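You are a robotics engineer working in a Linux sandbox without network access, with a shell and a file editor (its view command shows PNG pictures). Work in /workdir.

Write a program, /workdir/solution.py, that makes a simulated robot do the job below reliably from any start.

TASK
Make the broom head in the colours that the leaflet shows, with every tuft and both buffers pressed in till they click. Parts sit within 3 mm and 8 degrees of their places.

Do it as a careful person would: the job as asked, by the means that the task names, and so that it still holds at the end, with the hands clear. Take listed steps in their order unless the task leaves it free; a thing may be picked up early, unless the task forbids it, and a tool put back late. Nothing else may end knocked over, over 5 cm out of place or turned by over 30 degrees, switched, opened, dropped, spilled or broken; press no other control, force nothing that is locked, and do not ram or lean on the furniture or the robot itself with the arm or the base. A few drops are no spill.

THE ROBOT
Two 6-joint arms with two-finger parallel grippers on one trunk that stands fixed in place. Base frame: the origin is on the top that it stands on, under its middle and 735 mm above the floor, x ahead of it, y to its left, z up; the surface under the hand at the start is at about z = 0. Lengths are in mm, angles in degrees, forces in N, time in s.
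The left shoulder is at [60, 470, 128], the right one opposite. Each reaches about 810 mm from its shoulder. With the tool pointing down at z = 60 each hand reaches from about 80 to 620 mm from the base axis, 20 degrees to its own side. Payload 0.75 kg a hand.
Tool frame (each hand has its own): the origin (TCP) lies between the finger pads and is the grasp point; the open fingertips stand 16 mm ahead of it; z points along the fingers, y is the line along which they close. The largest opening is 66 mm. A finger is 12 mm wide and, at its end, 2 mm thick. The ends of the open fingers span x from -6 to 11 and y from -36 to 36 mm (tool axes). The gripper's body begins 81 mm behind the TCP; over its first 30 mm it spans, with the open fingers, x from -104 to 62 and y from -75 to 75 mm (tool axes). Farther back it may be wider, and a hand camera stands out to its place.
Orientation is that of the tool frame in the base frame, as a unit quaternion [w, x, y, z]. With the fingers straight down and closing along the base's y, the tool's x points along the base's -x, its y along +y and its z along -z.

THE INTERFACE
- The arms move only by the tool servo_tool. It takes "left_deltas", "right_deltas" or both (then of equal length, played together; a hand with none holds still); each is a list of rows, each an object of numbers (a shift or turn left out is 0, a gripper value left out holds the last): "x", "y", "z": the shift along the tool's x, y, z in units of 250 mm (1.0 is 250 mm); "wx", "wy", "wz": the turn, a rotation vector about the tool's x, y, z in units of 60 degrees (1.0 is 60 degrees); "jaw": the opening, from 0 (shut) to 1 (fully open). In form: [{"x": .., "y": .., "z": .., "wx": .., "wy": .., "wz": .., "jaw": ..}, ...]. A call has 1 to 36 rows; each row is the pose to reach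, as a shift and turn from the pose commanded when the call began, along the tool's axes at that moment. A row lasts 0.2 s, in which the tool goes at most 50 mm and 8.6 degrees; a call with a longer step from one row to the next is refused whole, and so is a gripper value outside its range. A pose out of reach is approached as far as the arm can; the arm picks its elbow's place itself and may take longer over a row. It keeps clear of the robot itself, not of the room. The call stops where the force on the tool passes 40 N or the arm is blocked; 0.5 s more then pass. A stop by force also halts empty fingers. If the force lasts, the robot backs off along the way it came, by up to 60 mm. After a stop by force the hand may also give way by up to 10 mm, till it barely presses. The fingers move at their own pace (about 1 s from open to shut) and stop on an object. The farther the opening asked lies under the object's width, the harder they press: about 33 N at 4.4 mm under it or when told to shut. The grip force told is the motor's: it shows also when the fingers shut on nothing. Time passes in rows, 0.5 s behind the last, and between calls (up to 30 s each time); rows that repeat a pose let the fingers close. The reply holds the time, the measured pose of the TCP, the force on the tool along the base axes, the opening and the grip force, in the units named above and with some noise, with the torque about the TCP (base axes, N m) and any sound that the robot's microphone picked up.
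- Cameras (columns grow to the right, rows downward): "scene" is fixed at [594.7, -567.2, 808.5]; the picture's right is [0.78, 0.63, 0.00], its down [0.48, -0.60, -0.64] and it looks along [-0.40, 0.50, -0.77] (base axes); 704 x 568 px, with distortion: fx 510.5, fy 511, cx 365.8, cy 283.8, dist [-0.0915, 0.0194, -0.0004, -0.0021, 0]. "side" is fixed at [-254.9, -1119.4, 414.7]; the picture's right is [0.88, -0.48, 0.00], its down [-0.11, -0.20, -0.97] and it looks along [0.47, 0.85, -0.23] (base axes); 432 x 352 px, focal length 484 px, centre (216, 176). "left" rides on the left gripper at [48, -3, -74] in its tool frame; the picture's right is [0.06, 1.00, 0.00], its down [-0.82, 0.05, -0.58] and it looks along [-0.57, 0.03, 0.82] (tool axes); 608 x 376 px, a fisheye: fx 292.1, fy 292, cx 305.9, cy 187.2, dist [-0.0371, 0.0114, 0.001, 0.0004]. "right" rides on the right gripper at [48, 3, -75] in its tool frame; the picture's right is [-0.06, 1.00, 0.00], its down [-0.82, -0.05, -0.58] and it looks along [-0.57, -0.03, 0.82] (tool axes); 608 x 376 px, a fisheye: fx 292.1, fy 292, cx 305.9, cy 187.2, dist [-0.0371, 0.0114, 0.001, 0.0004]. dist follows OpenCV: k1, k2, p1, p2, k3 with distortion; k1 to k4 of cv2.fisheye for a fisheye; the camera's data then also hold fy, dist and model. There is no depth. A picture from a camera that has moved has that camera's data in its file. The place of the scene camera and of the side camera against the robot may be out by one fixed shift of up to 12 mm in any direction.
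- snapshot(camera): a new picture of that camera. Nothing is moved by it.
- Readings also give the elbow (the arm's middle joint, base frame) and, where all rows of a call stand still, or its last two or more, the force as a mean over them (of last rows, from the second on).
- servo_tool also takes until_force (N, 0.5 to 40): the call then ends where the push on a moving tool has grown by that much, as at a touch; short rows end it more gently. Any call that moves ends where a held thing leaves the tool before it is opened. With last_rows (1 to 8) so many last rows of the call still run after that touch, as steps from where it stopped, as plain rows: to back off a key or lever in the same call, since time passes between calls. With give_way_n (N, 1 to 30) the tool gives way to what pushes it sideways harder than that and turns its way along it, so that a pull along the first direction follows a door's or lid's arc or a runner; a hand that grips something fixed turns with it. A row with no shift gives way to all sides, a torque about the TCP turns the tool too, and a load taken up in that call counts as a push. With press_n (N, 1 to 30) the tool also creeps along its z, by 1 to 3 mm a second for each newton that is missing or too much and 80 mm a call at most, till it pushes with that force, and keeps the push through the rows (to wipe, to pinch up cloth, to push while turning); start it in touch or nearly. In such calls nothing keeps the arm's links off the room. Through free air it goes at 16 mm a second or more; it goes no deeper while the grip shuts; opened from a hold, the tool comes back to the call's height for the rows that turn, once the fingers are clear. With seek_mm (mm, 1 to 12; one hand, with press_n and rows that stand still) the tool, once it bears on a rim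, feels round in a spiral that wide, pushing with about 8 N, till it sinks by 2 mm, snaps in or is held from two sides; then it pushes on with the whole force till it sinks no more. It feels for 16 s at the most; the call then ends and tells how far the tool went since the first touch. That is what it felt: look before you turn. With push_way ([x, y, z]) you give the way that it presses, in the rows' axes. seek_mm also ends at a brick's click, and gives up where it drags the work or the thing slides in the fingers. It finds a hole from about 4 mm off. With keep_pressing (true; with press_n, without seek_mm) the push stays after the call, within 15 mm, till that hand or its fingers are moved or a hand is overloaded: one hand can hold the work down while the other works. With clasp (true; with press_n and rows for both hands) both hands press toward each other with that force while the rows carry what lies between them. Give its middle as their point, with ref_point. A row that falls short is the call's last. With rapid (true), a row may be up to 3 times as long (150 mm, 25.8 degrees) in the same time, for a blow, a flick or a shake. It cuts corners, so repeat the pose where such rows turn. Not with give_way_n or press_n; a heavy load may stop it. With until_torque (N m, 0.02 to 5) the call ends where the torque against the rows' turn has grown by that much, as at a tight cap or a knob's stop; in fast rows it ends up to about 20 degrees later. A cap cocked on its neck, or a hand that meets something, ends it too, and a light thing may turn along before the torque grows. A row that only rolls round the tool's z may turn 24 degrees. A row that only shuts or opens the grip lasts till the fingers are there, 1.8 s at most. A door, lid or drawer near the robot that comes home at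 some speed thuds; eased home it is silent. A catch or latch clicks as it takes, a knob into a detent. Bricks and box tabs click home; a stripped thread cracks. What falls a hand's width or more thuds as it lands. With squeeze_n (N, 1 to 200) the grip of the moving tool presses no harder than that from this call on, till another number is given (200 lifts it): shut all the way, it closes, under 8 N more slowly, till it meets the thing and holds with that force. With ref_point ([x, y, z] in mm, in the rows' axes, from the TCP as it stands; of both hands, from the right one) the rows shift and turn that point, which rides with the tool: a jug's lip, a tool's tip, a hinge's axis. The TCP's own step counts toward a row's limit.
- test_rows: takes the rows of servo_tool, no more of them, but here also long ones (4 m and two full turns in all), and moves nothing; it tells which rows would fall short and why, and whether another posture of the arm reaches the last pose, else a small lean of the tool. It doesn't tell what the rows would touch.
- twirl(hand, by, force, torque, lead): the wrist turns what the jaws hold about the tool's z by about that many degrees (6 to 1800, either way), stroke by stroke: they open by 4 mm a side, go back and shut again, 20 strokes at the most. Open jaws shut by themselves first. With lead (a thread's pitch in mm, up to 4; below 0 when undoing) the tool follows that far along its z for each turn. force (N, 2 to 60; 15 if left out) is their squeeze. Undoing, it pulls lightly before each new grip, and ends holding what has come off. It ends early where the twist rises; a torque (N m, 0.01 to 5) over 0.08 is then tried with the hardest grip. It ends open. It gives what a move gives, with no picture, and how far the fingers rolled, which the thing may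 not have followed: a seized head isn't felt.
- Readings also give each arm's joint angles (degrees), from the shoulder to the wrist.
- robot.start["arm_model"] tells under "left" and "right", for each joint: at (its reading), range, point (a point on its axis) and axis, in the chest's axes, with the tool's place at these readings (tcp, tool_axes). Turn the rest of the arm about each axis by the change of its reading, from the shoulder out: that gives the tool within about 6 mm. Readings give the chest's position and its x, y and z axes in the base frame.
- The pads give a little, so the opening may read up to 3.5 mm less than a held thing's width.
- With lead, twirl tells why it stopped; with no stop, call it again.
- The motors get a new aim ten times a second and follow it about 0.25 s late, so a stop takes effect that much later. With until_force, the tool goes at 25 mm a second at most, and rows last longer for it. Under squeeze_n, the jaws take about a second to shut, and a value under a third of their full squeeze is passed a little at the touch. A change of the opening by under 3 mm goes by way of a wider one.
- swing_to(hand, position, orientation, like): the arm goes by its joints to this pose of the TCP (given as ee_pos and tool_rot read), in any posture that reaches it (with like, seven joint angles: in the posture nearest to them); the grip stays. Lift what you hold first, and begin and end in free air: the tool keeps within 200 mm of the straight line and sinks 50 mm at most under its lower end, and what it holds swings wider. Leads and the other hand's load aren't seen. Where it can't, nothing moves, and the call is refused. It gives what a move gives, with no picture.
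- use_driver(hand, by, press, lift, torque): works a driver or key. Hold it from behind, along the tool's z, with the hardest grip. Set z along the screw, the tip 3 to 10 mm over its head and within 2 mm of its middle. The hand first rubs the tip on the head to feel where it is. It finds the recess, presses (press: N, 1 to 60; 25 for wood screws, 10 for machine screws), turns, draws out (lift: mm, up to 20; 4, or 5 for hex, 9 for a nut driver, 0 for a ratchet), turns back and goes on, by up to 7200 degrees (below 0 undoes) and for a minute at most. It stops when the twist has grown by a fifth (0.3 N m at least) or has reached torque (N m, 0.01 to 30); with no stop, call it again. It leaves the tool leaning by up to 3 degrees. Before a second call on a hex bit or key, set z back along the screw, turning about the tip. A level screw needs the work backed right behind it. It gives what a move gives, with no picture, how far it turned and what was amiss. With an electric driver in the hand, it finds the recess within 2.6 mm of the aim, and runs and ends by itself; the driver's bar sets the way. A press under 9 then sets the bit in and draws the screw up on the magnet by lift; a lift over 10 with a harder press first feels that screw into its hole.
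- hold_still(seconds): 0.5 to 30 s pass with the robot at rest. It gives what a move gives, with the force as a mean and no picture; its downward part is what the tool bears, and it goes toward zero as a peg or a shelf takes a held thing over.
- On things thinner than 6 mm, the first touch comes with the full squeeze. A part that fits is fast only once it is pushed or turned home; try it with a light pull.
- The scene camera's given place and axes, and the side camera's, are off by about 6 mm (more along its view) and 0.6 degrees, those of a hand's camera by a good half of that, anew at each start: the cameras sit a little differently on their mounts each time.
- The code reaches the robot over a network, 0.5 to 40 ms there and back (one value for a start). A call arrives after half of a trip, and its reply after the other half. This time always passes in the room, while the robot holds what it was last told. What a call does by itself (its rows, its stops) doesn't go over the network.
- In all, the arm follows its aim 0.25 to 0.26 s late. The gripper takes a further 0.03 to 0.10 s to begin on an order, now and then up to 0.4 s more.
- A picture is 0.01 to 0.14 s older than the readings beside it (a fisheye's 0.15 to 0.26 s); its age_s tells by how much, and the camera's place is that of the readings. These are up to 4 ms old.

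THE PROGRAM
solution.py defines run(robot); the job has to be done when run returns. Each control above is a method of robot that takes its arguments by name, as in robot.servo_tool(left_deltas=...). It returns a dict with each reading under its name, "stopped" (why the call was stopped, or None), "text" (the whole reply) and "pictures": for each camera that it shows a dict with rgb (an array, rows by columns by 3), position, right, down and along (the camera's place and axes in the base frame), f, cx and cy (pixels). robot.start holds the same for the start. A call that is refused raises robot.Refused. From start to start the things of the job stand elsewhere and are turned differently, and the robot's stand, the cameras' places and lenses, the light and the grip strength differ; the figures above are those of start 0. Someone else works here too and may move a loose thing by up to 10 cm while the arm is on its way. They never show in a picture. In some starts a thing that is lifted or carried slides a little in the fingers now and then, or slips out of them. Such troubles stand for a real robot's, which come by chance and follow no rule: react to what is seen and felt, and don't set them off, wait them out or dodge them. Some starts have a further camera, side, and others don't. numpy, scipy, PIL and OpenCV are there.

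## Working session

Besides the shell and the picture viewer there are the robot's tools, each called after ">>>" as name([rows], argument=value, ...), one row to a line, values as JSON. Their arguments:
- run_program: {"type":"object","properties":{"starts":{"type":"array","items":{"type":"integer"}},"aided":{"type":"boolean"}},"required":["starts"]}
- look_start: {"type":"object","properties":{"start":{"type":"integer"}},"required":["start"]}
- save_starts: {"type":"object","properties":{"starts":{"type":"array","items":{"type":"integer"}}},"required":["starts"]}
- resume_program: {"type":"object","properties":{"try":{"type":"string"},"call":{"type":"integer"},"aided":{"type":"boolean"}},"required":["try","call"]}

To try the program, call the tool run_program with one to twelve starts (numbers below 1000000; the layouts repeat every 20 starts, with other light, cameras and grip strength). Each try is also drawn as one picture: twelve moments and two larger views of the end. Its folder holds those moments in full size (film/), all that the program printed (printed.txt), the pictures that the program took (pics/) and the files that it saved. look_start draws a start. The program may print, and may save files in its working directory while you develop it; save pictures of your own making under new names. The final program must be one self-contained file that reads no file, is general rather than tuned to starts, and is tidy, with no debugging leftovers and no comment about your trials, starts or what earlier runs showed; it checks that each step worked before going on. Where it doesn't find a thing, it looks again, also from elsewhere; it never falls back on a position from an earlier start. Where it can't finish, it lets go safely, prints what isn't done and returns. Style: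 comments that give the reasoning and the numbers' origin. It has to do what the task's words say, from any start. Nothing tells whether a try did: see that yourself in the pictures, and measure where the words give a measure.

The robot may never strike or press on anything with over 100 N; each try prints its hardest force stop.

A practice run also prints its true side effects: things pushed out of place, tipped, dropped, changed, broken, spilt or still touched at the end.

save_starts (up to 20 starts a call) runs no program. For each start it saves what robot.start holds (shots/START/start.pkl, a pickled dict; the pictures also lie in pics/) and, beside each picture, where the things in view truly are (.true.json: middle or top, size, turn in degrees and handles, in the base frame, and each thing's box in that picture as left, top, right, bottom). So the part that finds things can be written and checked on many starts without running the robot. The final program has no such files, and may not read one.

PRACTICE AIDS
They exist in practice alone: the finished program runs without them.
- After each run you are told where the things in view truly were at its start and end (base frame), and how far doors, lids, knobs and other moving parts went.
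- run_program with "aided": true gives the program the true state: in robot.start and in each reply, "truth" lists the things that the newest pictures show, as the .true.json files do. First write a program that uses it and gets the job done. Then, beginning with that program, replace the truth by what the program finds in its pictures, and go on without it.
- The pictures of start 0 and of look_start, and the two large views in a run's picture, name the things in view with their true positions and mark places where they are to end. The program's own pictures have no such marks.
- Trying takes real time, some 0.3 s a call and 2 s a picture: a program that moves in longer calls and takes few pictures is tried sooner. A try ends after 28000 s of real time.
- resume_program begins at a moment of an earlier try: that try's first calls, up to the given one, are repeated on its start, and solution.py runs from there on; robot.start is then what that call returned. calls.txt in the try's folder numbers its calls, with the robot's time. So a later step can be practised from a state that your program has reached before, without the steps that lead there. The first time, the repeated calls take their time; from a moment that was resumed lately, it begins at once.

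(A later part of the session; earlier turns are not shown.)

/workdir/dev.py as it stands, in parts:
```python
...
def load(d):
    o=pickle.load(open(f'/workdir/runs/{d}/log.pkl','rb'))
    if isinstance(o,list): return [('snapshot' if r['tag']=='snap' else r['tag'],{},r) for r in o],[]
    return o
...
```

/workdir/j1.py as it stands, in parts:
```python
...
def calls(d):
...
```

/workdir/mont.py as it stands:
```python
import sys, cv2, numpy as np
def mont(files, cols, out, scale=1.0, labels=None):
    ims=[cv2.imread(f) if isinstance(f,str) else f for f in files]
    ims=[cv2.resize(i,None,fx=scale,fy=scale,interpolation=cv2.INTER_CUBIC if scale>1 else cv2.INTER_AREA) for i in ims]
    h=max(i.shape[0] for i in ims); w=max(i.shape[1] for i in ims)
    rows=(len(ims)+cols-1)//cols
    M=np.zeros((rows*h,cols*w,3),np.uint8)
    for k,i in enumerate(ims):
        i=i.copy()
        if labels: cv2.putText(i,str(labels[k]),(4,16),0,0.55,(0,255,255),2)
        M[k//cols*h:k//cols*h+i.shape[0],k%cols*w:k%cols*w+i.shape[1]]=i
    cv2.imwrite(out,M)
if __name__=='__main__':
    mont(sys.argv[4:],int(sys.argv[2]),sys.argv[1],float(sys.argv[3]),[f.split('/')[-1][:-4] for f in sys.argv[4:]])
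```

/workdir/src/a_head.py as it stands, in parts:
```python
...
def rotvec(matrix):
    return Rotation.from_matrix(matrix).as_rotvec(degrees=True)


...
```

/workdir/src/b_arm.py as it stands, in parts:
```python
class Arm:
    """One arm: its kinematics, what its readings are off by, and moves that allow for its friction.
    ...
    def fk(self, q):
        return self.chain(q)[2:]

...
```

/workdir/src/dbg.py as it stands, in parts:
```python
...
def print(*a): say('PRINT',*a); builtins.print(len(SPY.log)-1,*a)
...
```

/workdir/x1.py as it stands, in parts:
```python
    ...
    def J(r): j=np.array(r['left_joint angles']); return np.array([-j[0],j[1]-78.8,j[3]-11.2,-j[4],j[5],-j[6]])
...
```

```bash
cd /workdir && cat dev.py j1.py x1.py s1.py; head -60 runs/011_start0/probe.txt
```

```text
import glob,pickle,cv2,numpy as np,json
np.set_printoptions(suppress=True,linewidth=170,precision=2)
for f in sorted(glob.glob('/workdir/src/[a-z]_*.py')): exec(compile(open(f).read(),f,'exec'))
from mont import mont
def load(d):
    o=pickle.load(open(f'/workdir/runs/{d}/log.pkl','rb'))
    if isinstance(o,list): return [('snapshot' if r['tag']=='snap' else r['tag'],{},r) for r in o],[]
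    return o
def views(L,err=None):
    class R: start=L[0][2]
    arms={h:Arm(R,h) for h in('left','right')}; V={}
    if err is not None: arms['left'].error,arms['right'].error=[np.r_[e,np.zeros(17-len(e))] for e in err]
    for i,(n,k,r) in enumerate(L):
        if 'left_ee_pos' in r:
            for a in arms.values(): a.read(r)
        for h in arms:
            if h in r.get('pictures',{}) and i>0: V[i]=View(arms[h],r['pictures'][h])
    return arms,V
def bgr(a): return np.clip(a,0,255).astype(np.uint8)[...,::-1].copy()
def truth(s):
    T={}
    for c in ('scene','left','right','side'):
        for t in json.load(open(f'/workdir/shots/{s%20}/pics/000_{c}.true.json'))['things']: T[(t['name'],tuple(t['centre']))]=t
    return list(T.values())
def scene(s):
    L,K=load(s); C=pickle.load(open(f'/tmp/cal_{s}.pkl','rb')); arms,V=views(L,C['err'])
    T={}
    for n,k,r in L:
        for t in r.get('truth',[]): T[(t['name'],tuple(t['centre']))]=t
    return arms,list(V.values()),Plate(STOCK_HOLES,C['plates'][0]),[Plate(RACK_HOLES,p) for p in C['plates'][1:]],list(T.values())
from dev import *
def calls(d):
    L,K=load(d)
    class R: start=L[0][2]
    arms={h:Arm(R,h) for h in('left','right')}; out=[]
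    for i,(n,k,r) in enumerate(L[1:],1):
        for h,a in arms.items():
            q0=a.q; c0=a.ik(*a.command); rows=None
            if h+"_ee_pos" in r: a.read(r); j=np.array(r[h+"_joint angles"]); a.q=np.array([-a.side*j[0],j[1]-78.8,j[3]-11.2,-a.side*j[4],j[5],-a.side*j[6]])
            if n=='swing_to' and k['hand']==h:
                w,x,y,z=k['orientation']; a.command=np.array(k['position']),Rotation.from_quat([x,y,z,w]).as_matrix()
            elif n=='servo_tool' and h+'_deltas' in k:
                p,ax=a.command; P=[(p+ax@np.array([w['x'],w['y'],w['z']])*250,ax@turn(np.array([w['wx'],w['wy'],w['wz']])*60)) for w in k[h+'_deltas']]
                rows=np.array([a.ik(*x) for x in P]); a.command=a.read_pose if r['stopped'] else P[-1]
            if rows is not None or (n=='hold_still' and np.abs(a.q-q0).max()>0.005): out.append(dict(i=i,h=h,n=n,q0=q0,c0=c0,rows=rows,q=a.q,c=a.ik(*a.command),F=a.force,gap=a.gap,stopped=r['stopped']))
    return out
if __name__=='__main__':
    import sys
    np.set_printoptions(precision=2,linewidth=220,floatmode='fixed',sign=' ')
    for c in calls(sys.argv[1]):
        if int(sys.argv[2])<=c['i']<=int(sys.argv[3]) and c['h']==sys.argv[4]: print(c['i'],c['n'][:4],0 if c['rows'] is None else len(c['rows']),'dc',c['c']-c['c0'],'dq',c['q']-c['q0'],'lag',c['c']-c['q'])

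def run(robot):
    a=Arm(robot,'left'); a.swing(np.array([280,0,190.]),attitude(-90,14)); a.move((np.array([280,0,150.]),attitude(-90,14)))
    def J(r): j=np.array(r['left_joint angles']); return np.array([-j[0],j[1]-78.8,j[3]-11.2,-j[4],j[5],-j[6]])
    c=a.ik(*a.command); c0=c.copy(); f=open('probe.txt','w'); np.set_printoptions(precision=2,linewidth=220,floatmode='fixed',sign=' ',suppress=True)
    def step(d):
        nonlocal c
        c=c+d; a.servo([a.fk(c)]*2); r=SPY.log[-1][2]
        builtins.print(c-c0,'J',J(r)-c0,'p',np.array(r['left_ee_pos'])-a.fk(c0)[0],file=f,flush=True)
    for k in range(5): step(0)
    for j,s in ((4,.1),(3,.1),(0,.1),(2,.25),(1,.3)):
        builtins.print('joint',j+1,file=f)
        for d in [s]*7+[-s]*10+[s]*4: step(np.eye(6)[j]*d)
import sys,re
for d in sys.argv[1:]:
    print('==',d); line=''
    for l in open(f'runs/{d}/say.txt'):
        w=l.split()
        if 'PICK' in l: print(line); line=f"{w[0]} {w[3][0]} {w[4].split('[')[0][:4]} L{l.split(' L ')[1].split()[0]}"
        elif ' look ' in l: line+=f' look{w[3]}'
        elif ' held ' in l: tilt=l.split('tilt')[-1].strip() if 'tilt' in l else ''; line+=f' h{w[3]}/{tilt}'
        elif ' drift ' in l: st=True; n0=int(w[0])
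        elif ' settle ' in l and 'n0' in dir() and st: line+=f" |s{int(w[0])-n0-1}"+l[l.index('['):l.index(']')+1].replace(' ',''); st=False; fa=True
        elif ' at ' in l and 'next' in l:
            if fa: line+=' at'+l[l.index('['):l.index(']')+1].replace(' ',''); fa=False
            if 'next 2.0' in l: line+=' F'+l.split('F [')[1].split(']')[0].split(',')[2].strip()
        elif ' home ' in l: line+=' '+w[3][0]
        elif 'PRINT' in l: line+=' !'+l.split('PRINT')[1].strip()[:60]
    print(line)
[ 0.00  0.00  0.00  0.00  0.00  0.00] J [-0.12  0.31  0.62  0.20 -0.19 -0.37] p [-0.79  1.26 -7.14]
[ 0.00  0.00  0.00  0.00  0.00  0.00] J [-0.12  0.41  0.62  0.20 -0.19 -0.37] p [-0.79  1.36 -7.34]
[ 0.00  0.00  0.00  0.00  0.00  0.00] J [-0.12  0.41  0.72  0.20 -0.19 -0.37] p [-0.79  1.26 -7.54]
[ 0.00  0.00  0.00  0.00  0.00  0.00] J [-0.12  0.41  0.72  0.20 -0.19 -0.37] p [-0.69  1.26 -7.74]
[ 0.00  0.00  0.00  0.00  0.00  0.00] J [-0.02  0.41  0.72  0.20 -0.19 -0.37] p [-0.69  1.36 -7.94]
joint 5
[ 0.00  0.00  0.00  0.00  0.10  0.00] J [-0.02  0.41  0.72  0.20 -0.29 -0.37] p [-0.89  1.56 -8.04]
[ 0.00  0.00  0.00  0.00  0.20  0.00] J [-0.02  0.51  0.82  0.10  0.31 -0.07] p [-2.29  3.26 -9.64]
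[ 0.00  0.00  0.00  0.00  0.30  0.00] J [-0.02  0.51  0.82  0.00  0.31 -0.07] p [-2.29  3.16 -9.64]
[ 0.00  0.00  0.00  0.00  0.40  0.00] J [-0.02  0.51  0.82  0.00  0.31 -0.07] p [-2.29  3.06 -9.74]
[ 0.00  0.00  0.00  0.00  0.50  0.00] J [-0.02  0.51  0.82  0.00  0.21 -0.07] p [-2.09  2.76 -9.74]
[ 0.00  0.00  0.00  0.00  0.60  0.00] J [-0.02  0.51  0.82  0.20  0.31 -0.07] p [-1.79  3.36 -9.94]
[ 0.00  0.00  0.00  0.00  0.70  0.00] J [-0.02  0.51  0.82  0.20  0.31 -0.07] p [ -1.89   3.46 -10.04]
[ 0.00  0.00  0.00  0.00  0.60  0.00] J [-0.02  0.51  0.82  0.20  0.31 -0.07] p [ -1.89   3.46 -10.14]
[ 0.00  0.00  0.00  0.00  0.50  0.00] J [-0.02  0.51  0.82  0.20  0.51 -0.07] p [ -2.09   3.96 -10.54]
[ 0.00  0.00  0.00  0.00  0.40  0.00] J [-0.02  0.61  0.82  0.20  0.51 -0.07] p [ -2.09   3.96 -10.54]
[ 0.00  0.00  0.00  0.00  0.30  0.00] J [-0.02  0.61  0.82  0.20  0.41 -0.07] p [ -2.09   3.66 -10.44]
[ 0.00  0.00  0.00  0.00  0.20  0.00] J [-0.02  0.61  0.82  0.20  0.41 -0.07] p [ -1.99   3.56 -10.44]
[ 0.00  0.00  0.00  0.00  0.10  0.00] J [-0.02  0.61  0.72  0.20  0.41 -0.07] p [ -1.99   3.46 -10.44]
[ 0.00  0.00  0.00  0.00  0.00  0.00] J [-0.02  0.61  0.72  0.10  0.41 -0.07] p [ -2.09   3.46 -10.44]
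[ 0.00  0.00  0.00  0.00 -0.10  0.00] J [-0.02  0.61  0.72  0.10 -0.19 -0.07] p [ -0.79   1.46 -10.04]
[ 0.00  0.00  0.00  0.00 -0.20  0.00] J [-0.02  0.61  0.72  0.10 -0.19 -0.07] p [ -0.79   1.46 -10.14]
[ 0.00  0.00  0.00  0.00 -0.30  0.00] J [-0.02  0.61  0.72  0.10 -0.19 -0.07] p [ -0.79   1.46 -10.24]
[ 0.00  0.00  0.00  0.00 -0.20  0.00] J [-0.02  0.61  0.72  0.10 -0.19 -0.07] p [ -0.79   1.46 -10.14]
[ 0.00  0.00  0.00  0.00 -0.10  0.00] J [-0.02  0.61  0.72  0.10 -0.29 -0.07] p [ -0.69   1.26 -10.24]
[ 0.00  0.00  0.00  0.00  0.00  0.00] J [-0.02  0.61  0.72  0.10 -0.29 -0.07] p [ -0.69   1.26 -10.34]
[ 0.00  0.00  0.00  0.00  0.10  0.00] J [-0.02  0.61  0.72  0.00  0.01 -0.07] p [ -1.69   2.06 -10.34]
joint 4
[ 0.00  0.00  0.00  0.10  0.10  0.00] J [-0.02  0.61  0.72  0.00  0.11 -0.07] p [ -1.79   2.06 -10.34]
[ 0.00  0.00  0.00  0.20  0.10  0.00] J [-0.02  0.61  0.72  0.20  0.11 -0.07] p [ -0.99   2.36 -10.54]
[ 0.00  0.00  0.00  0.30  0.10  0.00] J [-0.02  0.61  0.72  0.20  0.01 -0.07] p [ -0.99   2.36 -10.54]
[ 0.00  0.00  0.00  0.40  0.10  0.00] J [-0.02  0.71  0.72  0.20  0.01 -0.07] p [ -0.99   2.36 -10.54]
[ 0.00  0.00  0.00  0.50  0.10  0.00] J [-0.02  0.71  0.72  0.20  0.01 -0.07] p [ -0.89   2.36 -10.64]
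[ 0.00  0.00  0.00  0.60  0.10  0.00] J [-0.02  0.71  0.72  0.50  0.01 -0.07] p [  0.11   2.56 -10.64]
[ 0.00  0.00  0.00  0.70  0.10  0.00] J [-0.02  0.71  0.72  0.50  0.01 -0.07] p [  0.11   2.56 -10.74]
[ 0.00  0.00  0.00  0.60  0.10  0.00] J [-0.02  0.71  0.72  0.50  0.01 -0.07] p [  0.21   2.56 -10.74]
[ 0.00  0.00  0.00  0.50  0.10  0.00] J [-0.02  0.71  0.72  0.50 -0.09 -0.07] p [  0.41   2.26 -10.84]
[ 0.00  0.00  0.00  0.40  0.10  0.00] J [-0.02  0.71  0.72  0.50 -0.09 -0.07] p [  0.31   2.36 -10.94]
[ 0.00  0.00  0.00  0.30  0.10  0.00] J [-0.02  0.71  0.72  0.50 -0.09 -0.07] p [  0.41   2.46 -11.04]
[ 0.00  0.00  0.00  0.20  0.10  0.00] J [-0.02  0.71  0.72  0.40  0.31 -0.07] p [ -0.99   3.66 -11.34]
[ 0.00  0.00  0.00  0.10  0.10  0.00] J [-0.02  0.71  0.72  0.40  0.31 -0.07] p [ -0.99   3.56 -11.24]
[ 0.00  0.00  0.00  0.00  0.10  0.00] J [-0.02  0.71  0.72  0.40  0.31 -0.07] p [ -0.99   3.46 -11.24]
[ 0.00  0.00  0.00 -0.10  0.10  0.00] J [-0.02  0.71  0.72  0.30  0.31 -0.07] p [ -0.99   3.36 -11.24]
[ 0.00  0.00  0.00 -0.20  0.10  0.00] J [-0.02  0.71  0.72 -0.20  0.11 -0.07] p [ -2.39   1.86 -10.84]
[ 0.00  0.00  0.00 -0.30  0.10  0.00] J [-0.02  0.71  0.72 -0.20  0.11 -0.07] p [ -2.39   1.86 -10.94]
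[ 0.00  0.00  0.00 -0.20  0.10  0.00] J [-0.02  0.71  0.72 -0.20  0.11 -0.07] p [ -2.39   1.86 -10.94]
[ 0.00  0.00  0.00 -0.10  0.10  0.00] J [-0.02  0.71  0.72 -0.20  0.11 -0.07] p [ -2.39   1.86 -10.94]
[ 0.00  0.00  0.00  0.00  0.10  0.00] J [-0.02  0.71  0.72  0.10  0.11 -0.07] p [ -1.39   2.16 -11.04]
[ 0.00  0.00  0.00  0.10  0.10  0.00] J [-0.02  0.71  0.62  0.10  0.11 -0.07] p [ -1.39   2.16 -11.04]
joint 1
[ 0.10  0.00  0.00  0.10  0.10  0.00] J [-0.02  0.71  0.62  0.10  0.11 -0.07] p [ -1.39   2.16 -11.04]
[ 0.20  0.00  0.00  0.10  0.10  0.00] J [-0.02  0.81  0.62  0.10  0.11 -0.07] p [ -1.29   2.16 -11.04]
[ 0.30  0.00  0.00  0.10  0.10  0.00] J [-0.02  0.81  0.62  0.10  0.11 -0.07] p [ -1.19   2.16 -11.14]
[ 0.40  0.00  0.00  0.10  0.10  0.00] J [ 0.08  0.81  0.62  0.10  0.11 -0.07] p [ -0.19   2.66 -11.04]
[ 0.50  0.00  0.00  0.10  0.10  0.00] J [ 0.18  0.81  0.62  0.10  0.11  0.13] p [  0.41   2.86 -10.84]
[ 0.60  0.00  0.00  0.10  0.10  0.00] J [ 0.38  0.81  0.62  0.00  0.01  0.13] p [  1.91   3.26 -11.14]
[ 0.70  0.00  0.00  0.10  0.10  0.00] J [ 0.58  0.81  0.72  0.00  0.01  0.13] p [  3.31   3.96 -11.04]
[ 0.60  0.00  0.00  0.10  0.10  0.00] J [ 0.58  0.81  0.92  0.00 -0.09  0.13] p [  3.11   4.26 -12.04]
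[ 0.50  0.00  0.00  0.10  0.10  0.00] J [ 0.58  0.81  0.92  0.00 -0.09  0.13] p [  3.11   4.36 -12.14]
[ 0.40  0.00  0.00  0.10  0.10  0.00] J [ 0.58  0.81  0.92  0.30  0.01  0.13] p [  3.61   5.26 -12.64]
```

View /workdir/start0/pics/000_scene.png

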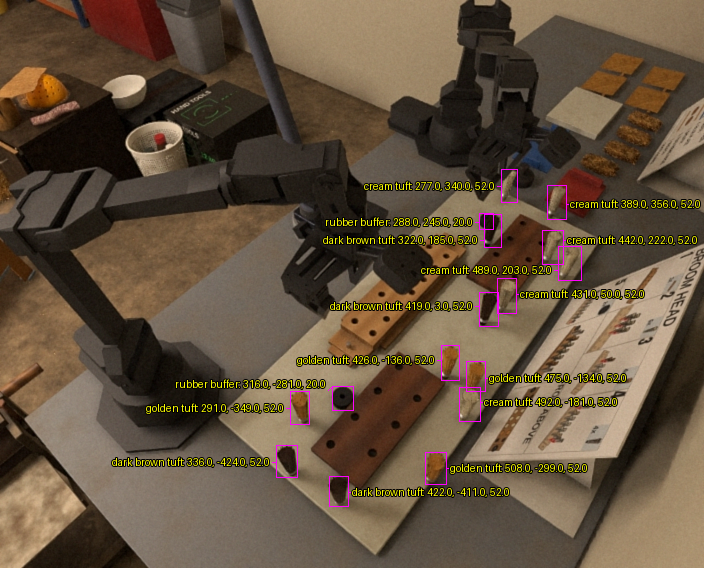

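```bash
cd /workdir && cat > j3.py <<'E'
from dev import *
np.set_printoptions(precision=2,linewidth=220,floatmode='fixed',sign=' ')
L,K=load('011_start0')
class R: start=L[0][2]
a=Arm(R,'left'); print(a.links,a.shoulder)
def jac(a,q):
    p,ax=a.fk(q); J=[]
    for d in np.eye(6):
        p2,ax2=a.fk(q+.01*d); J.append(np.r_[(p2-p)/1000,np.radians(rotvec(ax2@ax.T))]/math.radians(.01))
    return np.array(J).T
import j1
C=j1.calls('011_start0'); c0=C[0]['c']
print(c0, np.linalg.svd(jac(a,c0))[1])
for c in C[1:]:
    r=L[c['i']][2]; W=np.r_[r['left_contact_force'],r['left_moment']]; tau=-jac(a,c['q']).T@W
    print(c['i'],c['c']-c0,'q',c['q']-c0,'tau',tau)
E
python3 j3.py | cut -c1-170
```

```text
[ 305.90  300.06  199.75] [  60.00  470.20  128.00]
[-62.38 -54.81  60.68  -6.90  71.19  29.27] [ 1.83  1.47  1.03  0.36  0.30  0.12]
3 [-0.00 -0.00 -0.00  0.00  0.00 -0.00] q [-0.12  0.31  0.62  0.20 -0.19 -0.37] tau [-0.12  0.84  0.64  0.05  0.12  0.06]
4 [-0.00 -0.00 -0.00  0.00  0.00 -0.00] q [-0.12  0.41  0.62  0.20 -0.19 -0.37] tau [-0.11  0.82  0.69  0.04  0.19  0.03]
5 [-0.00 -0.00 -0.00  0.00  0.00 -0.00] q [-0.12  0.41  0.72  0.20 -0.19 -0.37] tau [-0.15  0.36  0.36  0.03  0.10  0.06]
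6 [-0.00 -0.00 -0.00  0.00  0.00 -0.00] q [-0.12  0.41  0.72  0.20 -0.19 -0.37] tau [ 0.51  0.73  0.42  0.25 -0.03  0.04]
7 [-0.00 -0.00 -0.00  0.00  0.00 -0.00] q [-0.02  0.41  0.72  0.20 -0.19 -0.37] tau [-0.02  0.43  0.41  0.06  0.12  0.05]
8 [-0.00 -0.00 -0.00  0.00  0.10 -0.00] q [-0.02  0.41  0.72  0.20 -0.29 -0.37] tau [-0.03  0.44  0.33  0.07  0.06  0.04]
9 [ 0.00  0.00 -0.00  0.00  0.20 -0.00] q [-0.02  0.51  0.82  0.10  0.31 -0.07] tau [ 0.02  0.41 -0.37 -0.08 -0.51 -0.02]
10 [-0.00  0.00 -0.00  0.00  0.30 -0.00] q [-0.02  0.51  0.82  0.00  0.31 -0.07] tau [ 0.04 -0.27 -0.82 -0.05 -0.55 -0.00]
11 [-0.00  0.00 -0.00  0.00  0.40 -0.00] q [-0.02  0.51  0.82  0.00  0.31 -0.07] tau [ 0.32 -0.31 -0.53  0.07 -0.31  0.00]
12 [-0.00  0.00 -0.00  0.00  0.50 -0.00] q [-0.02  0.51  0.82  0.00  0.21 -0.07] tau [ 0.09 -0.06  0.27  0.03  0.23  0.01]
13 [ 0.00  0.00 -0.00  0.00  0.60  0.00] q [-0.02  0.51  0.82  0.20  0.31 -0.07] tau [ 0.05  0.02 -0.08  0.06 -0.04  0.00]
14 [ 0.00  0.00 -0.00  0.00  0.70  0.00] q [-0.02  0.51  0.82  0.20  0.31 -0.07] tau [-0.11 -0.19 -0.12 -0.02  0.00 -0.01]
15 [ 0.00  0.00 -0.00  0.00  0.60  0.00] q [-0.02  0.51  0.82  0.20  0.31 -0.07] tau [ 0.16  0.40  0.21  0.07  0.01 -0.00]
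16 [-0.00  0.00 -0.00  0.00  0.50  0.00] q [-0.02  0.51  0.82  0.20  0.51 -0.07] tau [ 0.65 -0.26 -0.65  0.21 -0.41  0.02]
17 [-0.00  0.00 -0.00  0.00  0.40 -0.00] q [-0.02  0.61  0.82  0.20  0.51 -0.07] tau [ 0.43  0.15 -0.59  0.15 -0.52 -0.05]
18 [-0.00  0.00 -0.00  0.00  0.30  0.00] q [-0.02  0.61  0.82  0.20  0.41 -0.07] tau [ 0.36 -0.27 -0.76  0.05 -0.53 -0.01]
19 [ 0.00  0.00 -0.00  0.00  0.20  0.00] q [-0.02  0.61  0.82  0.20  0.41 -0.07] tau [ 0.32 -0.12 -0.53  0.05 -0.37 -0.03]
20 [-0.00  0.00 -0.00  0.00  0.10  0.00] q [-0.02  0.61  0.72  0.20  0.41 -0.07] tau [ 0.52  0.04 -0.67  0.13 -0.57 -0.00]
21 [-0.00  0.00 -0.00  0.00  0.00  0.00] q [-0.02  0.61  0.72  0.10  0.41 -0.07] tau [-0.18 -0.15 -1.10 -0.15 -0.83 -0.02]
22 [ 0.00  0.00 -0.00  0.00 -0.10  0.00] q [-0.02  0.61  0.72  0.10 -0.19 -0.07] tau [-0.64  0.32  0.61 -0.20  0.32  0.02]
23 [-0.00  0.00 -0.00  0.00 -0.20  0.00] q [-0.02  0.61  0.72  0.10 -0.19 -0.07] tau [-0.02  0.10  0.19 -0.04  0.08 -0.01]
24 [ 0.00  0.00 -0.00  0.00 -0.30  0.00] q [-0.02  0.61  0.72  0.10 -0.19 -0.07] tau [ 0.14 -0.10 -0.43  0.05 -0.29  0.00]
25 [-0.00  0.00 -0.00  0.00 -0.20  0.00] q [-0.02  0.61  0.72  0.10 -0.19 -0.07] tau [-0.08 -0.43 -0.74 -0.10 -0.40  0.00]
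26 [ 0.00  0.00 -0.00  0.00 -0.10  0.00] q [-0.02  0.61  0.72  0.10 -0.29 -0.07] tau [-0.30 -0.12  0.16 -0.09  0.16 -0.01]
27 [-0.00  0.00 -0.00  0.00  0.00  0.00] q [-0.02  0.61  0.72  0.10 -0.29 -0.07] tau [ 0.02 -0.17 -0.11  0.02 -0.05  0.01]
28 [-0.00  0.00 -0.00  0.00  0.10  0.00] q [-0.02  0.61  0.72  0.00  0.01 -0.07] tau [ 0.68 -0.18 -0.39  0.19 -0.21 -0.00]
29 [ 0.00  0.00 -0.00  0.10  0.10  0.00] q [-0.02  0.61  0.72  0.00  0.11 -0.07] tau [ 0.14 -0.27 -0.59  0.00 -0.32 -0.01]
30 [-0.00  0.00 -0.00  0.20  0.10  0.00] q [-0.02  0.61  0.72  0.20  0.11 -0.07] tau [ 0.35  0.30 -0.07  0.11 -0.22 -0.04]
31 [ 0.00  0.00 -0.00  0.30  0.10  0.00] q [-0.02  0.61  0.72  0.20  0.01 -0.07] tau [-0.26  0.41  0.09 -0.06 -0.12 -0.02]
32 [ 0.00  0.00 -0.00  0.40  0.10  0.00] q [-0.02  0.71  0.72  0.20  0.01 -0.07] tau [-0.32  0.13  0.05 -0.06 -0.06  0.04]
33 [-0.00  0.00 -0.00  0.50  0.10  0.00] q [-0.02  0.71  0.72  0.20  0.01 -0.07] tau [-0.18  0.40  0.24 -0.04  0.01  0.00]
34 [-0.00  0.00 -0.00  0.60  0.10  0.00] q [-0.02  0.71  0.72  0.50  0.01 -0.07] tau [-0.35 -0.02  0.10 -0.11  0.09  0.00]
35 [-0.00  0.00 -0.00  0.70  0.10  0.00] q [-0.02  0.71  0.72  0.50  0.01 -0.07] tau [ 0.36  0.17  0.00  0.14 -0.11  0.01]
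36 [-0.00  0.00 -0.00  0.60  0.10  0.00] q [-0.02  0.71  0.72  0.50  0.01 -0.07] tau [ 0.07  0.01 -0.22  0.09 -0.22  0.03]
37 [-0.00  0.00 -0.00  0.50  0.10  0.00] q [-0.02  0.71  0.72  0.50 -0.09 -0.07] tau [-0.11  0.49  0.80 -0.01  0.39 -0.02]
38 [ 0.00  0.00 -0.00  0.40  0.10  0.00] q [-0.02  0.71  0.72  0.50 -0.09 -0.07] tau [ 0.10  0.16  0.29  0.08  0.14 -0.01]
39 [ 0.00  0.00 -0.00  0.30  0.10  0.00] q [-0.02  0.71  0.72  0.50 -0.09 -0.07] tau [ 0.11  0.05 -0.06  0.05 -0.05  0.01]
40 [-0.00  0.00 -0.00  0.20  0.10  0.00] q [-0.02  0.71  0.72  0.40  0.31 -0.07] tau [ 0.30 -0.08 -0.96  0.05 -0.70  0.01]
41 [ 0.00  0.00 -0.00  0.10  0.10  0.00] q [-0.02  0.71  0.72  0.40  0.31 -0.07] tau [ 0.45 -0.27 -0.71  0.08 -0.45 -0.02]
42 [-0.00  0.00 -0.00  0.00  0.10  0.00] q [-0.02  0.71  0.72  0.40  0.31 -0.07] tau [-0.21  0.03 -0.40 -0.13 -0.34 -0.05]
43 [-0.00  0.00 -0.00 -0.10  0.10  0.00] q [-0.02  0.71  0.72  0.30  0.31 -0.07] tau [-0.01 -0.15 -0.61 -0.06 -0.44 -0.03]
44 [ 0.00  0.00 -0.00 -0.20  0.10  0.00] q [-0.02  0.71  0.72 -0.20  0.11 -0.07] tau [ 0.44  0.04 -0.14  0.17 -0.18  0.05]
45 [ 0.00  0.00 -0.00 -0.30  0.10  0.00] q [-0.02  0.71  0.72 -0.20  0.11 -0.07] tau [ 0.41  0.04 -0.16  0.13 -0.17 -0.01]
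46 [ 0.00  0.00 -0.00 -0.20  0.10  0.00] q [-0.02  0.71  0.72 -0.20  0.11 -0.07] tau [-0.01  0.00 -0.26 -0.02 -0.22 -0.02]
47 [-0.00  0.00 -0.00 -0.10  0.10  0.00] q [-0.02  0.71  0.72 -0.20  0.11 -0.07] tau [-0.13  0.16 -0.27 -0.06 -0.31 -0.01]
48 [-0.00  0.00 -0.00  0.00  0.10  0.00] q [-0.02  0.71  0.72  0.10  0.11 -0.07] tau [ 0.16 -0.35 -0.57  0.08 -0.31  0.03]
49 [ 0.00  0.00 -0.00  0.10  0.10  0.00] q [-0.02  0.71  0.62  0.10  0.11 -0.07] tau [-0.00 -0.31 -0.55 -0.02 -0.32  0.00]
50 [ 0.10  0.00  0.00  0.10  0.10  0.00] q [-0.02  0.71  0.62  0.10  0.11 -0.07] tau [ 0.14 -0.44 -0.49  0.08 -0.23  0.02]
51 [ 0.20  0.00  0.00  0.10  0.10  0.00] q [-0.02  0.81  0.62  0.10  0.11 -0.07] tau [ 0.37  0.20 -0.02  0.15 -0.12  0.01]
52 [ 0.30  0.00  0.00  0.10  0.10  0.00] q [-0.02  0.81  0.62  0.10  0.11 -0.07] tau [-0.19  0.03 -0.06 -0.02 -0.07  0.07]
53 [ 0.40  0.00  0.00  0.10  0.10  0.00] q [ 0.08  0.81  0.62  0.10  0.11 -0.07] tau [-0.48  0.24  0.18 -0.15  0.03  0.04]
54 [ 0.50  0.00 -0.00  0.10  0.10  0.00] q [ 0.18  0.81  0.62  0.10  0.11  0.13] tau [ 0.12 -0.03 -0.14  0.02 -0.09  0.04]
55 [ 0.60  0.00  0.00  0.10  0.10  0.00] q [ 0.38  0.81  0.62  0.00  0.01  0.13] tau [ 0.62  0.28  0.65  0.24  0.39 -0.01]
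56 [ 0.70  0.00 -0.00  0.10  0.10  0.00] q [ 0.58  0.81  0.72  0.00  0.01  0.13] tau [ 0.26  0.50  0.95  0.15  0.49  0.03]
57 [ 0.60  0.00  0.00  0.10  0.10  0.00] q [ 0.58  0.81  0.92  0.00 -0.09  0.13] tau [ 0.23  0.06  0.62  0.09  0.43 -0.02]
58 [ 0.50  0.00 -0.00  0.10  0.10  0.00] q [ 0.58  0.81  0.92  0.00 -0.09  0.13] tau [-0.11 -0.21 -0.26 -0.05 -0.08  0.01]
59 [ 0.40  0.00 -0.00  0.10  0.10  0.00] q [ 0.58  0.81  0.92  0.30  0.01  0.13] tau [ 0.13  0.53  0.03  0.06 -0.19  0.03]
60 [ 0.30  0.00 -0.00  0.10  0.10  0.00] q [ 0.58  0.81  0.92  0.20  0.01  0.13] tau [ 0.11 -0.00 -0.20 -0.01 -0.14 -0.04]
61 [ 0.20  0.00 -0.00  0.10  0.10  0.00] q [ 0.48  0.81  0.92  0.20  0.11  0.03] tau [-0.06 -0.03 -0.38 -0.08 -0.26 -0.05]
62 [ 0.10  0.00 -0.00  0.10  0.10  0.00] q [ 0.48  0.81  0.82  0.10  0.11  0.03] tau [ 0.29 -0.14 -0.61  0.05 -0.41  0.02]
63 [-0.00  0.00 -0.00  0.10  0.10  0.00] q [ 0.48  0.81  0.82  0.10  0.11  0.03] tau [-0.39 -0.13 -0.13 -0.15  0.01  0.01]
64 [-0.10  0.00 -0.00  0.10  0.10  0.00] q [ 0.18  0.81  0.82  0.10  0.11  0.03] tau [-0.28 -0.66 -0.70 -0.17 -0.27 -0.05]
65 [-0.20  0.00 -0.00  0.10  0.10  0.00] q [ 0.18  0.81  0.82  0.10  0.11  0.03] tau [ 0.30 -0.09 -0.31  0.06 -0.22 -0.03]
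66 [-0.30  0.00 -0.00  0.10  0.10  0.00] q [ 0.08  0.81  0.82  0.10  0.11  0.03] tau [-0.09 -0.52 -0.74 -0.09 -0.35  0.01]
67 [-0.20  0.00 -0.00  0.10  0.10  0.00] q [ 0.08  0.81  0.82  0.10  0.11  0.03] tau [-0.14 -0.40 -0.75 -0.13 -0.40 -0.03]
68 [-0.10  0.00 -0.00  0.10  0.10  0.00] q [ 0.08  0.81  0.82  0.00  0.11  0.03] tau [ 0.13 -0.19 -0.82 -0.03 -0.56  0.01]
69 [-0.00  0.00 -0.00  0.10  0.10  0.00] q [ 0.08  0.81  0.72  0.30  0.21  0.03] tau [-0.22  0.01 -0.74 -0.15 -0.59 -0.03]
70 [ 0.10  0.00 -0.00  0.10  0.10  0.00] q [ 0.08  0.81  0.72  0.20  0.21  0.03] tau [ 0.42 -0.44 -0.51  0.11 -0.22 -0.02]
71 [ 0.10  0.00  0.25  0.10  0.10  0.00] q [ 0.08  0.81  0.72  0.20  0.11  0.03] tau [-0.51  0.18  0.48 -0.21  0.28  0.02]
72 [ 0.10  0.00  0.50  0.10  0.10  0.00] q [ 0.08  0.81  1.02  0.00  0.01  0.03] tau [ 0.10  0.42  0.76  0.06  0.44 -0.03]
73 [ 0.10  0.00  0.75  0.10  0.10  0.00] q [ 0.08  0.81  1.12  0.20  0.01  0.03] tau [-0.28  0.17  0.50 -0.10  0.35 -0.04]
74 [ 0.10  0.00  1.00  0.10  0.10  0.00] q [ 0.08  0.81  1.52  0.20 -0.19  0.03] tau [-0.49  0.40  1.07 -0.11  0.67 -0.00]
75 [ 0.10  0.00  1.25  0.10  0.10  0.00] q [ 0.08  0.81  1.82  0.20  0.11  0.03] tau [-0.15 -0.25 -0.36 -0.06 -0.18  0.00]
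76 [ 0.10  0.00  1.50  0.10  0.10  0.00] q [ 0.08  0.81  2.12  0.20 -0.09  0.03] tau [ 0.06  0.71  1.09  0.13  0.52  0.01]
77 [ 0.10 -0.00  1.75  0.10  0.10  0.00] q [ 0.08  0.81  2.22  0.10 -0.09  0.03] tau [ 0.03  0.33  0.43  0.01  0.22  0.00]
78 [ 0.10  0.00  1.50  0.10  0.10  0.00] q [ 0.08  0.81  2.22  0.10  0.21  0.03] tau [ 0.49  0.04 -0.30  0.14 -0.24 -0.03]
79 [ 0.10 -0.00  1.25  0.10  0.10  0.00] q [ 0.08  0.81  2.12  0.10  0.21  0.03] tau [ 0.17 -0.25 -0.66  0.04 -0.45  0.04]
80 [ 0.10  0.00  1.00  0.10  0.10  0.00] q [ 0.08  0.81  1.82  0.10  0.31  0.13] tau [ 0.80 -0.36 -0.94  0.29 -0.58  0.04]
81 [ 0.10  0.00  0.75  0.10  0.10  0.00] q [ 0.08  0.81  1.52  0.10  0.31  0.13] tau [-0.06 -0.57 -1.33 -0.12 -0.80  0.01]
82 [ 0.10 -0.00  0.50  0.10  0.10  0.00] q [ 0.08  0.81  1.12  0.10  0.61  0.13] tau [-0.42 -0.60 -1.38 -0.26 -0.82 -0.02]
83 [ 0.10  0.00  0.25  0.10  0.10  0.00] q [ 0.08  0.81  1.02  0.10  0.41  0.13] tau [ 0.01 -0.22 -0.75 -0.07 -0.53 -0.03]
84 [ 0.10 -0.00  0.00  0.10  0.10  0.00] q [ 0.08  0.81  1.02  0.10  0.41  0.13] tau [-0.01 -0.09 -0.76 -0.06 -0.59 -0.00]
85 [ 0.10  0.00 -0.25  0.10  0.10  0.00] q [ 0.08  0.81  0.72  0.10  0.31  0.13] tau [-0.12  0.06  0.00 -0.05 -0.05 -0.01]
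86 [ 0.10  0.00 -0.50  0.10  0.10  0.00] q [ 0.08  0.81  0.52  0.10  0.21  0.13] tau [-0.65 -0.45 -1.07 -0.28 -0.64  0.02]
87 [ 0.10 -0.00 -0.75  0.10  0.10  0.00] q [ 0.08  0.81  0.32  0.00  0.21  0.13] tau [ 0.43 -0.29 -1.12  0.05 -0.78 -0.00]
88 [ 0.10  0.00 -0.50  0.10  0.10  0.00] q [ 0.08  0.81  0.32  0.00  0.21  0.13] tau [ 0.28  0.10 -0.38  0.09 -0.34  0.02]
89 [ 0.10 -0.00 -0.25  0.10  0.10  0.00] q [ 0.08  0.81  0.52  0.20  0.11  0.13] tau [-0.11 -0.01 -0.45 -0.06 -0.35 -0.01]
90 [ 0.10 -0.00  0.00  0.10  0.10  0.00] q [ 0.08  0.81  0.52  0.30  0.21  0.13] tau [ 0.19  0.69  0.30  0.11 -0.11 -0.03]
91 [ 0.10  0.00  0.25  0.10  0.10  0.00] q [ 0.08  0.81  0.72  0.10  0.11  0.13] tau [-0.06 -0.22 -0.06 -0.04  0.08  0.00]
92 [ 0.10  0.30  0.25  0.10  0.10  0.00] q [ 0.08  0.81  0.92  0.20  0.11  0.13] tau [-0.17 -0.06 -0.35 -0.11 -0.24 -0.05]
93 [ 0.10  0.60  0.25  0.10  0.10  0.00] q [ 0.08  0.91  0.92  0.20 -0.19  0.13] tau [-0.21  0.66  0.44 -0.04  0.02  0.01]
94 [ 0.10  0.90  0.25  0.10  0.10  0.00] q [ 0.08  1.21  0.92  0.30 -0.09  0.13] tau [-0.03  0.30  0.10  0.01 -0.07 -0.01]
95 [ 0.10  1.20  0.25  0.10  0.10  0.00] q [ 0.08  1.41  1.02  0.10 -0.09  0.13] tau [-0.02  0.65  0.72 -0.01  0.25 -0.00]
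96 [ 0.10  1.50  0.25  0.10  0.10  0.00] q [ 0.08  1.91  1.02  0.10  0.01  0.13] tau [ 0.31  0.05 -0.62  0.10 -0.50 -0.00]
97 [ 0.10  1.80  0.25  0.10  0.10  0.00] q [ 0.08  2.21  1.22  0.20  0.11  0.13] tau [ 0.23 -0.39 -0.94  0.03 -0.57 -0.01]
98 [ 0.10  2.10  0.25  0.10  0.10  0.00] q [ 0.08  2.21  1.22  0.20 -0.19  0.03] tau [-0.19  0.63  0.17 -0.04 -0.17  0.02]
99 [ 0.10  1.80  0.25  0.10  0.10  0.00] q [ 0.08  2.21  1.22  0.20  0.01  0.03] tau [ 0.13 -0.03 -0.62 -0.01 -0.48 -0.05]
100 [ 0.10  1.50  0.25  0.10  0.10  0.00] q [ 0.08  2.31  1.22  0.10  0.11  0.03] tau [-0.06 -0.20 -0.28 -0.07 -0.16  0.03]
101 [ 0.10  1.20  0.25  0.10  0.10  0.00] q [ 0.08  2.31  1.12  0.10  0.11  0.03] tau [-0.20  0.11 -0.12 -0.09 -0.17  0.02]
102 [ 0.10  0.90  0.25  0.10  0.10  0.00] q [ 0.08  2.21  1.12  0.10  0.41  0.03] tau [ 0.03 -0.21 -0.32 -0.05 -0.13 -0.01]
103 [ 0.10  0.60  0.25  0.10  0.10  0.00] q [ 0.08  2.21  1.02  0.10  0.31  0.03] tau [-0.00 -0.81 -0.54 -0.03 -0.06 -0.02]
104 [ 0.10  0.30  0.25  0.10  0.10  0.00] q [ 0.08  2.11  1.02  0.20  0.21  0.03] tau [ 0.26 -0.43  0.31  0.10  0.40 -0.03]
105 [ 0.10  0.00  0.25  0.10  0.10  0.00] q [ 0.08  1.91  1.02  0.20  0.41  0.03] tau [ 0.01 -1.06 -0.38 -0.01  0.19  0.00]
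106 [ 0.10 -0.30  0.25  0.10  0.10  0.00] q [ 0.08  1.81  1.02  0.30  0.51  0.03] tau [ 0.12 -0.74 -0.32  0.02  0.09 -0.03]
107 [ 0.10 -0.60  0.25  0.10  0.10  0.00] q [ 0.08  1.51  0.92  0.10  0.51  0.03] tau [-0.62 -0.62  0.09 -0.23  0.34 -0.02]
108 [ 0.10 -0.90  0.25  0.10  0.10  0.00] q [ 0.08  1.01  0.92  0.20  0.01  0.03] tau [-0.37 -0.33  0.34 -0.08  0.40  0.03]
109 [ 0.10 -0.60  0.25  0.10  0.10  0.00] q [ 0.08  1.01  0.92  0.20  0.21  0.03] tau [-0.39 -0.89 -0.31 -0.21  0.19 -0.00]
110 [ 0.10 -0.30  0.25  0.10  0.10  0.00] q [ 0.08  1.01  0.92  0.20 -0.09  0.03] tau [-0.05  0.01  0.70 -0.01  0.52 -0.02]
111 [ 0.10  0.00  0.25  0.10  0.10  0.00] q [ 0.08  1.01  0.92  0.20 -0.09  0.03] tau [-0.40  0.82  1.16 -0.12  0.56 -0.00]
112 [ 0.10  0.30  0.25  0.10  0.10  0.00] q [ 0.08  1.01  0.92  0.10  0.01  0.03] tau [-0.71  0.07  0.15 -0.26  0.09  0.01]
```

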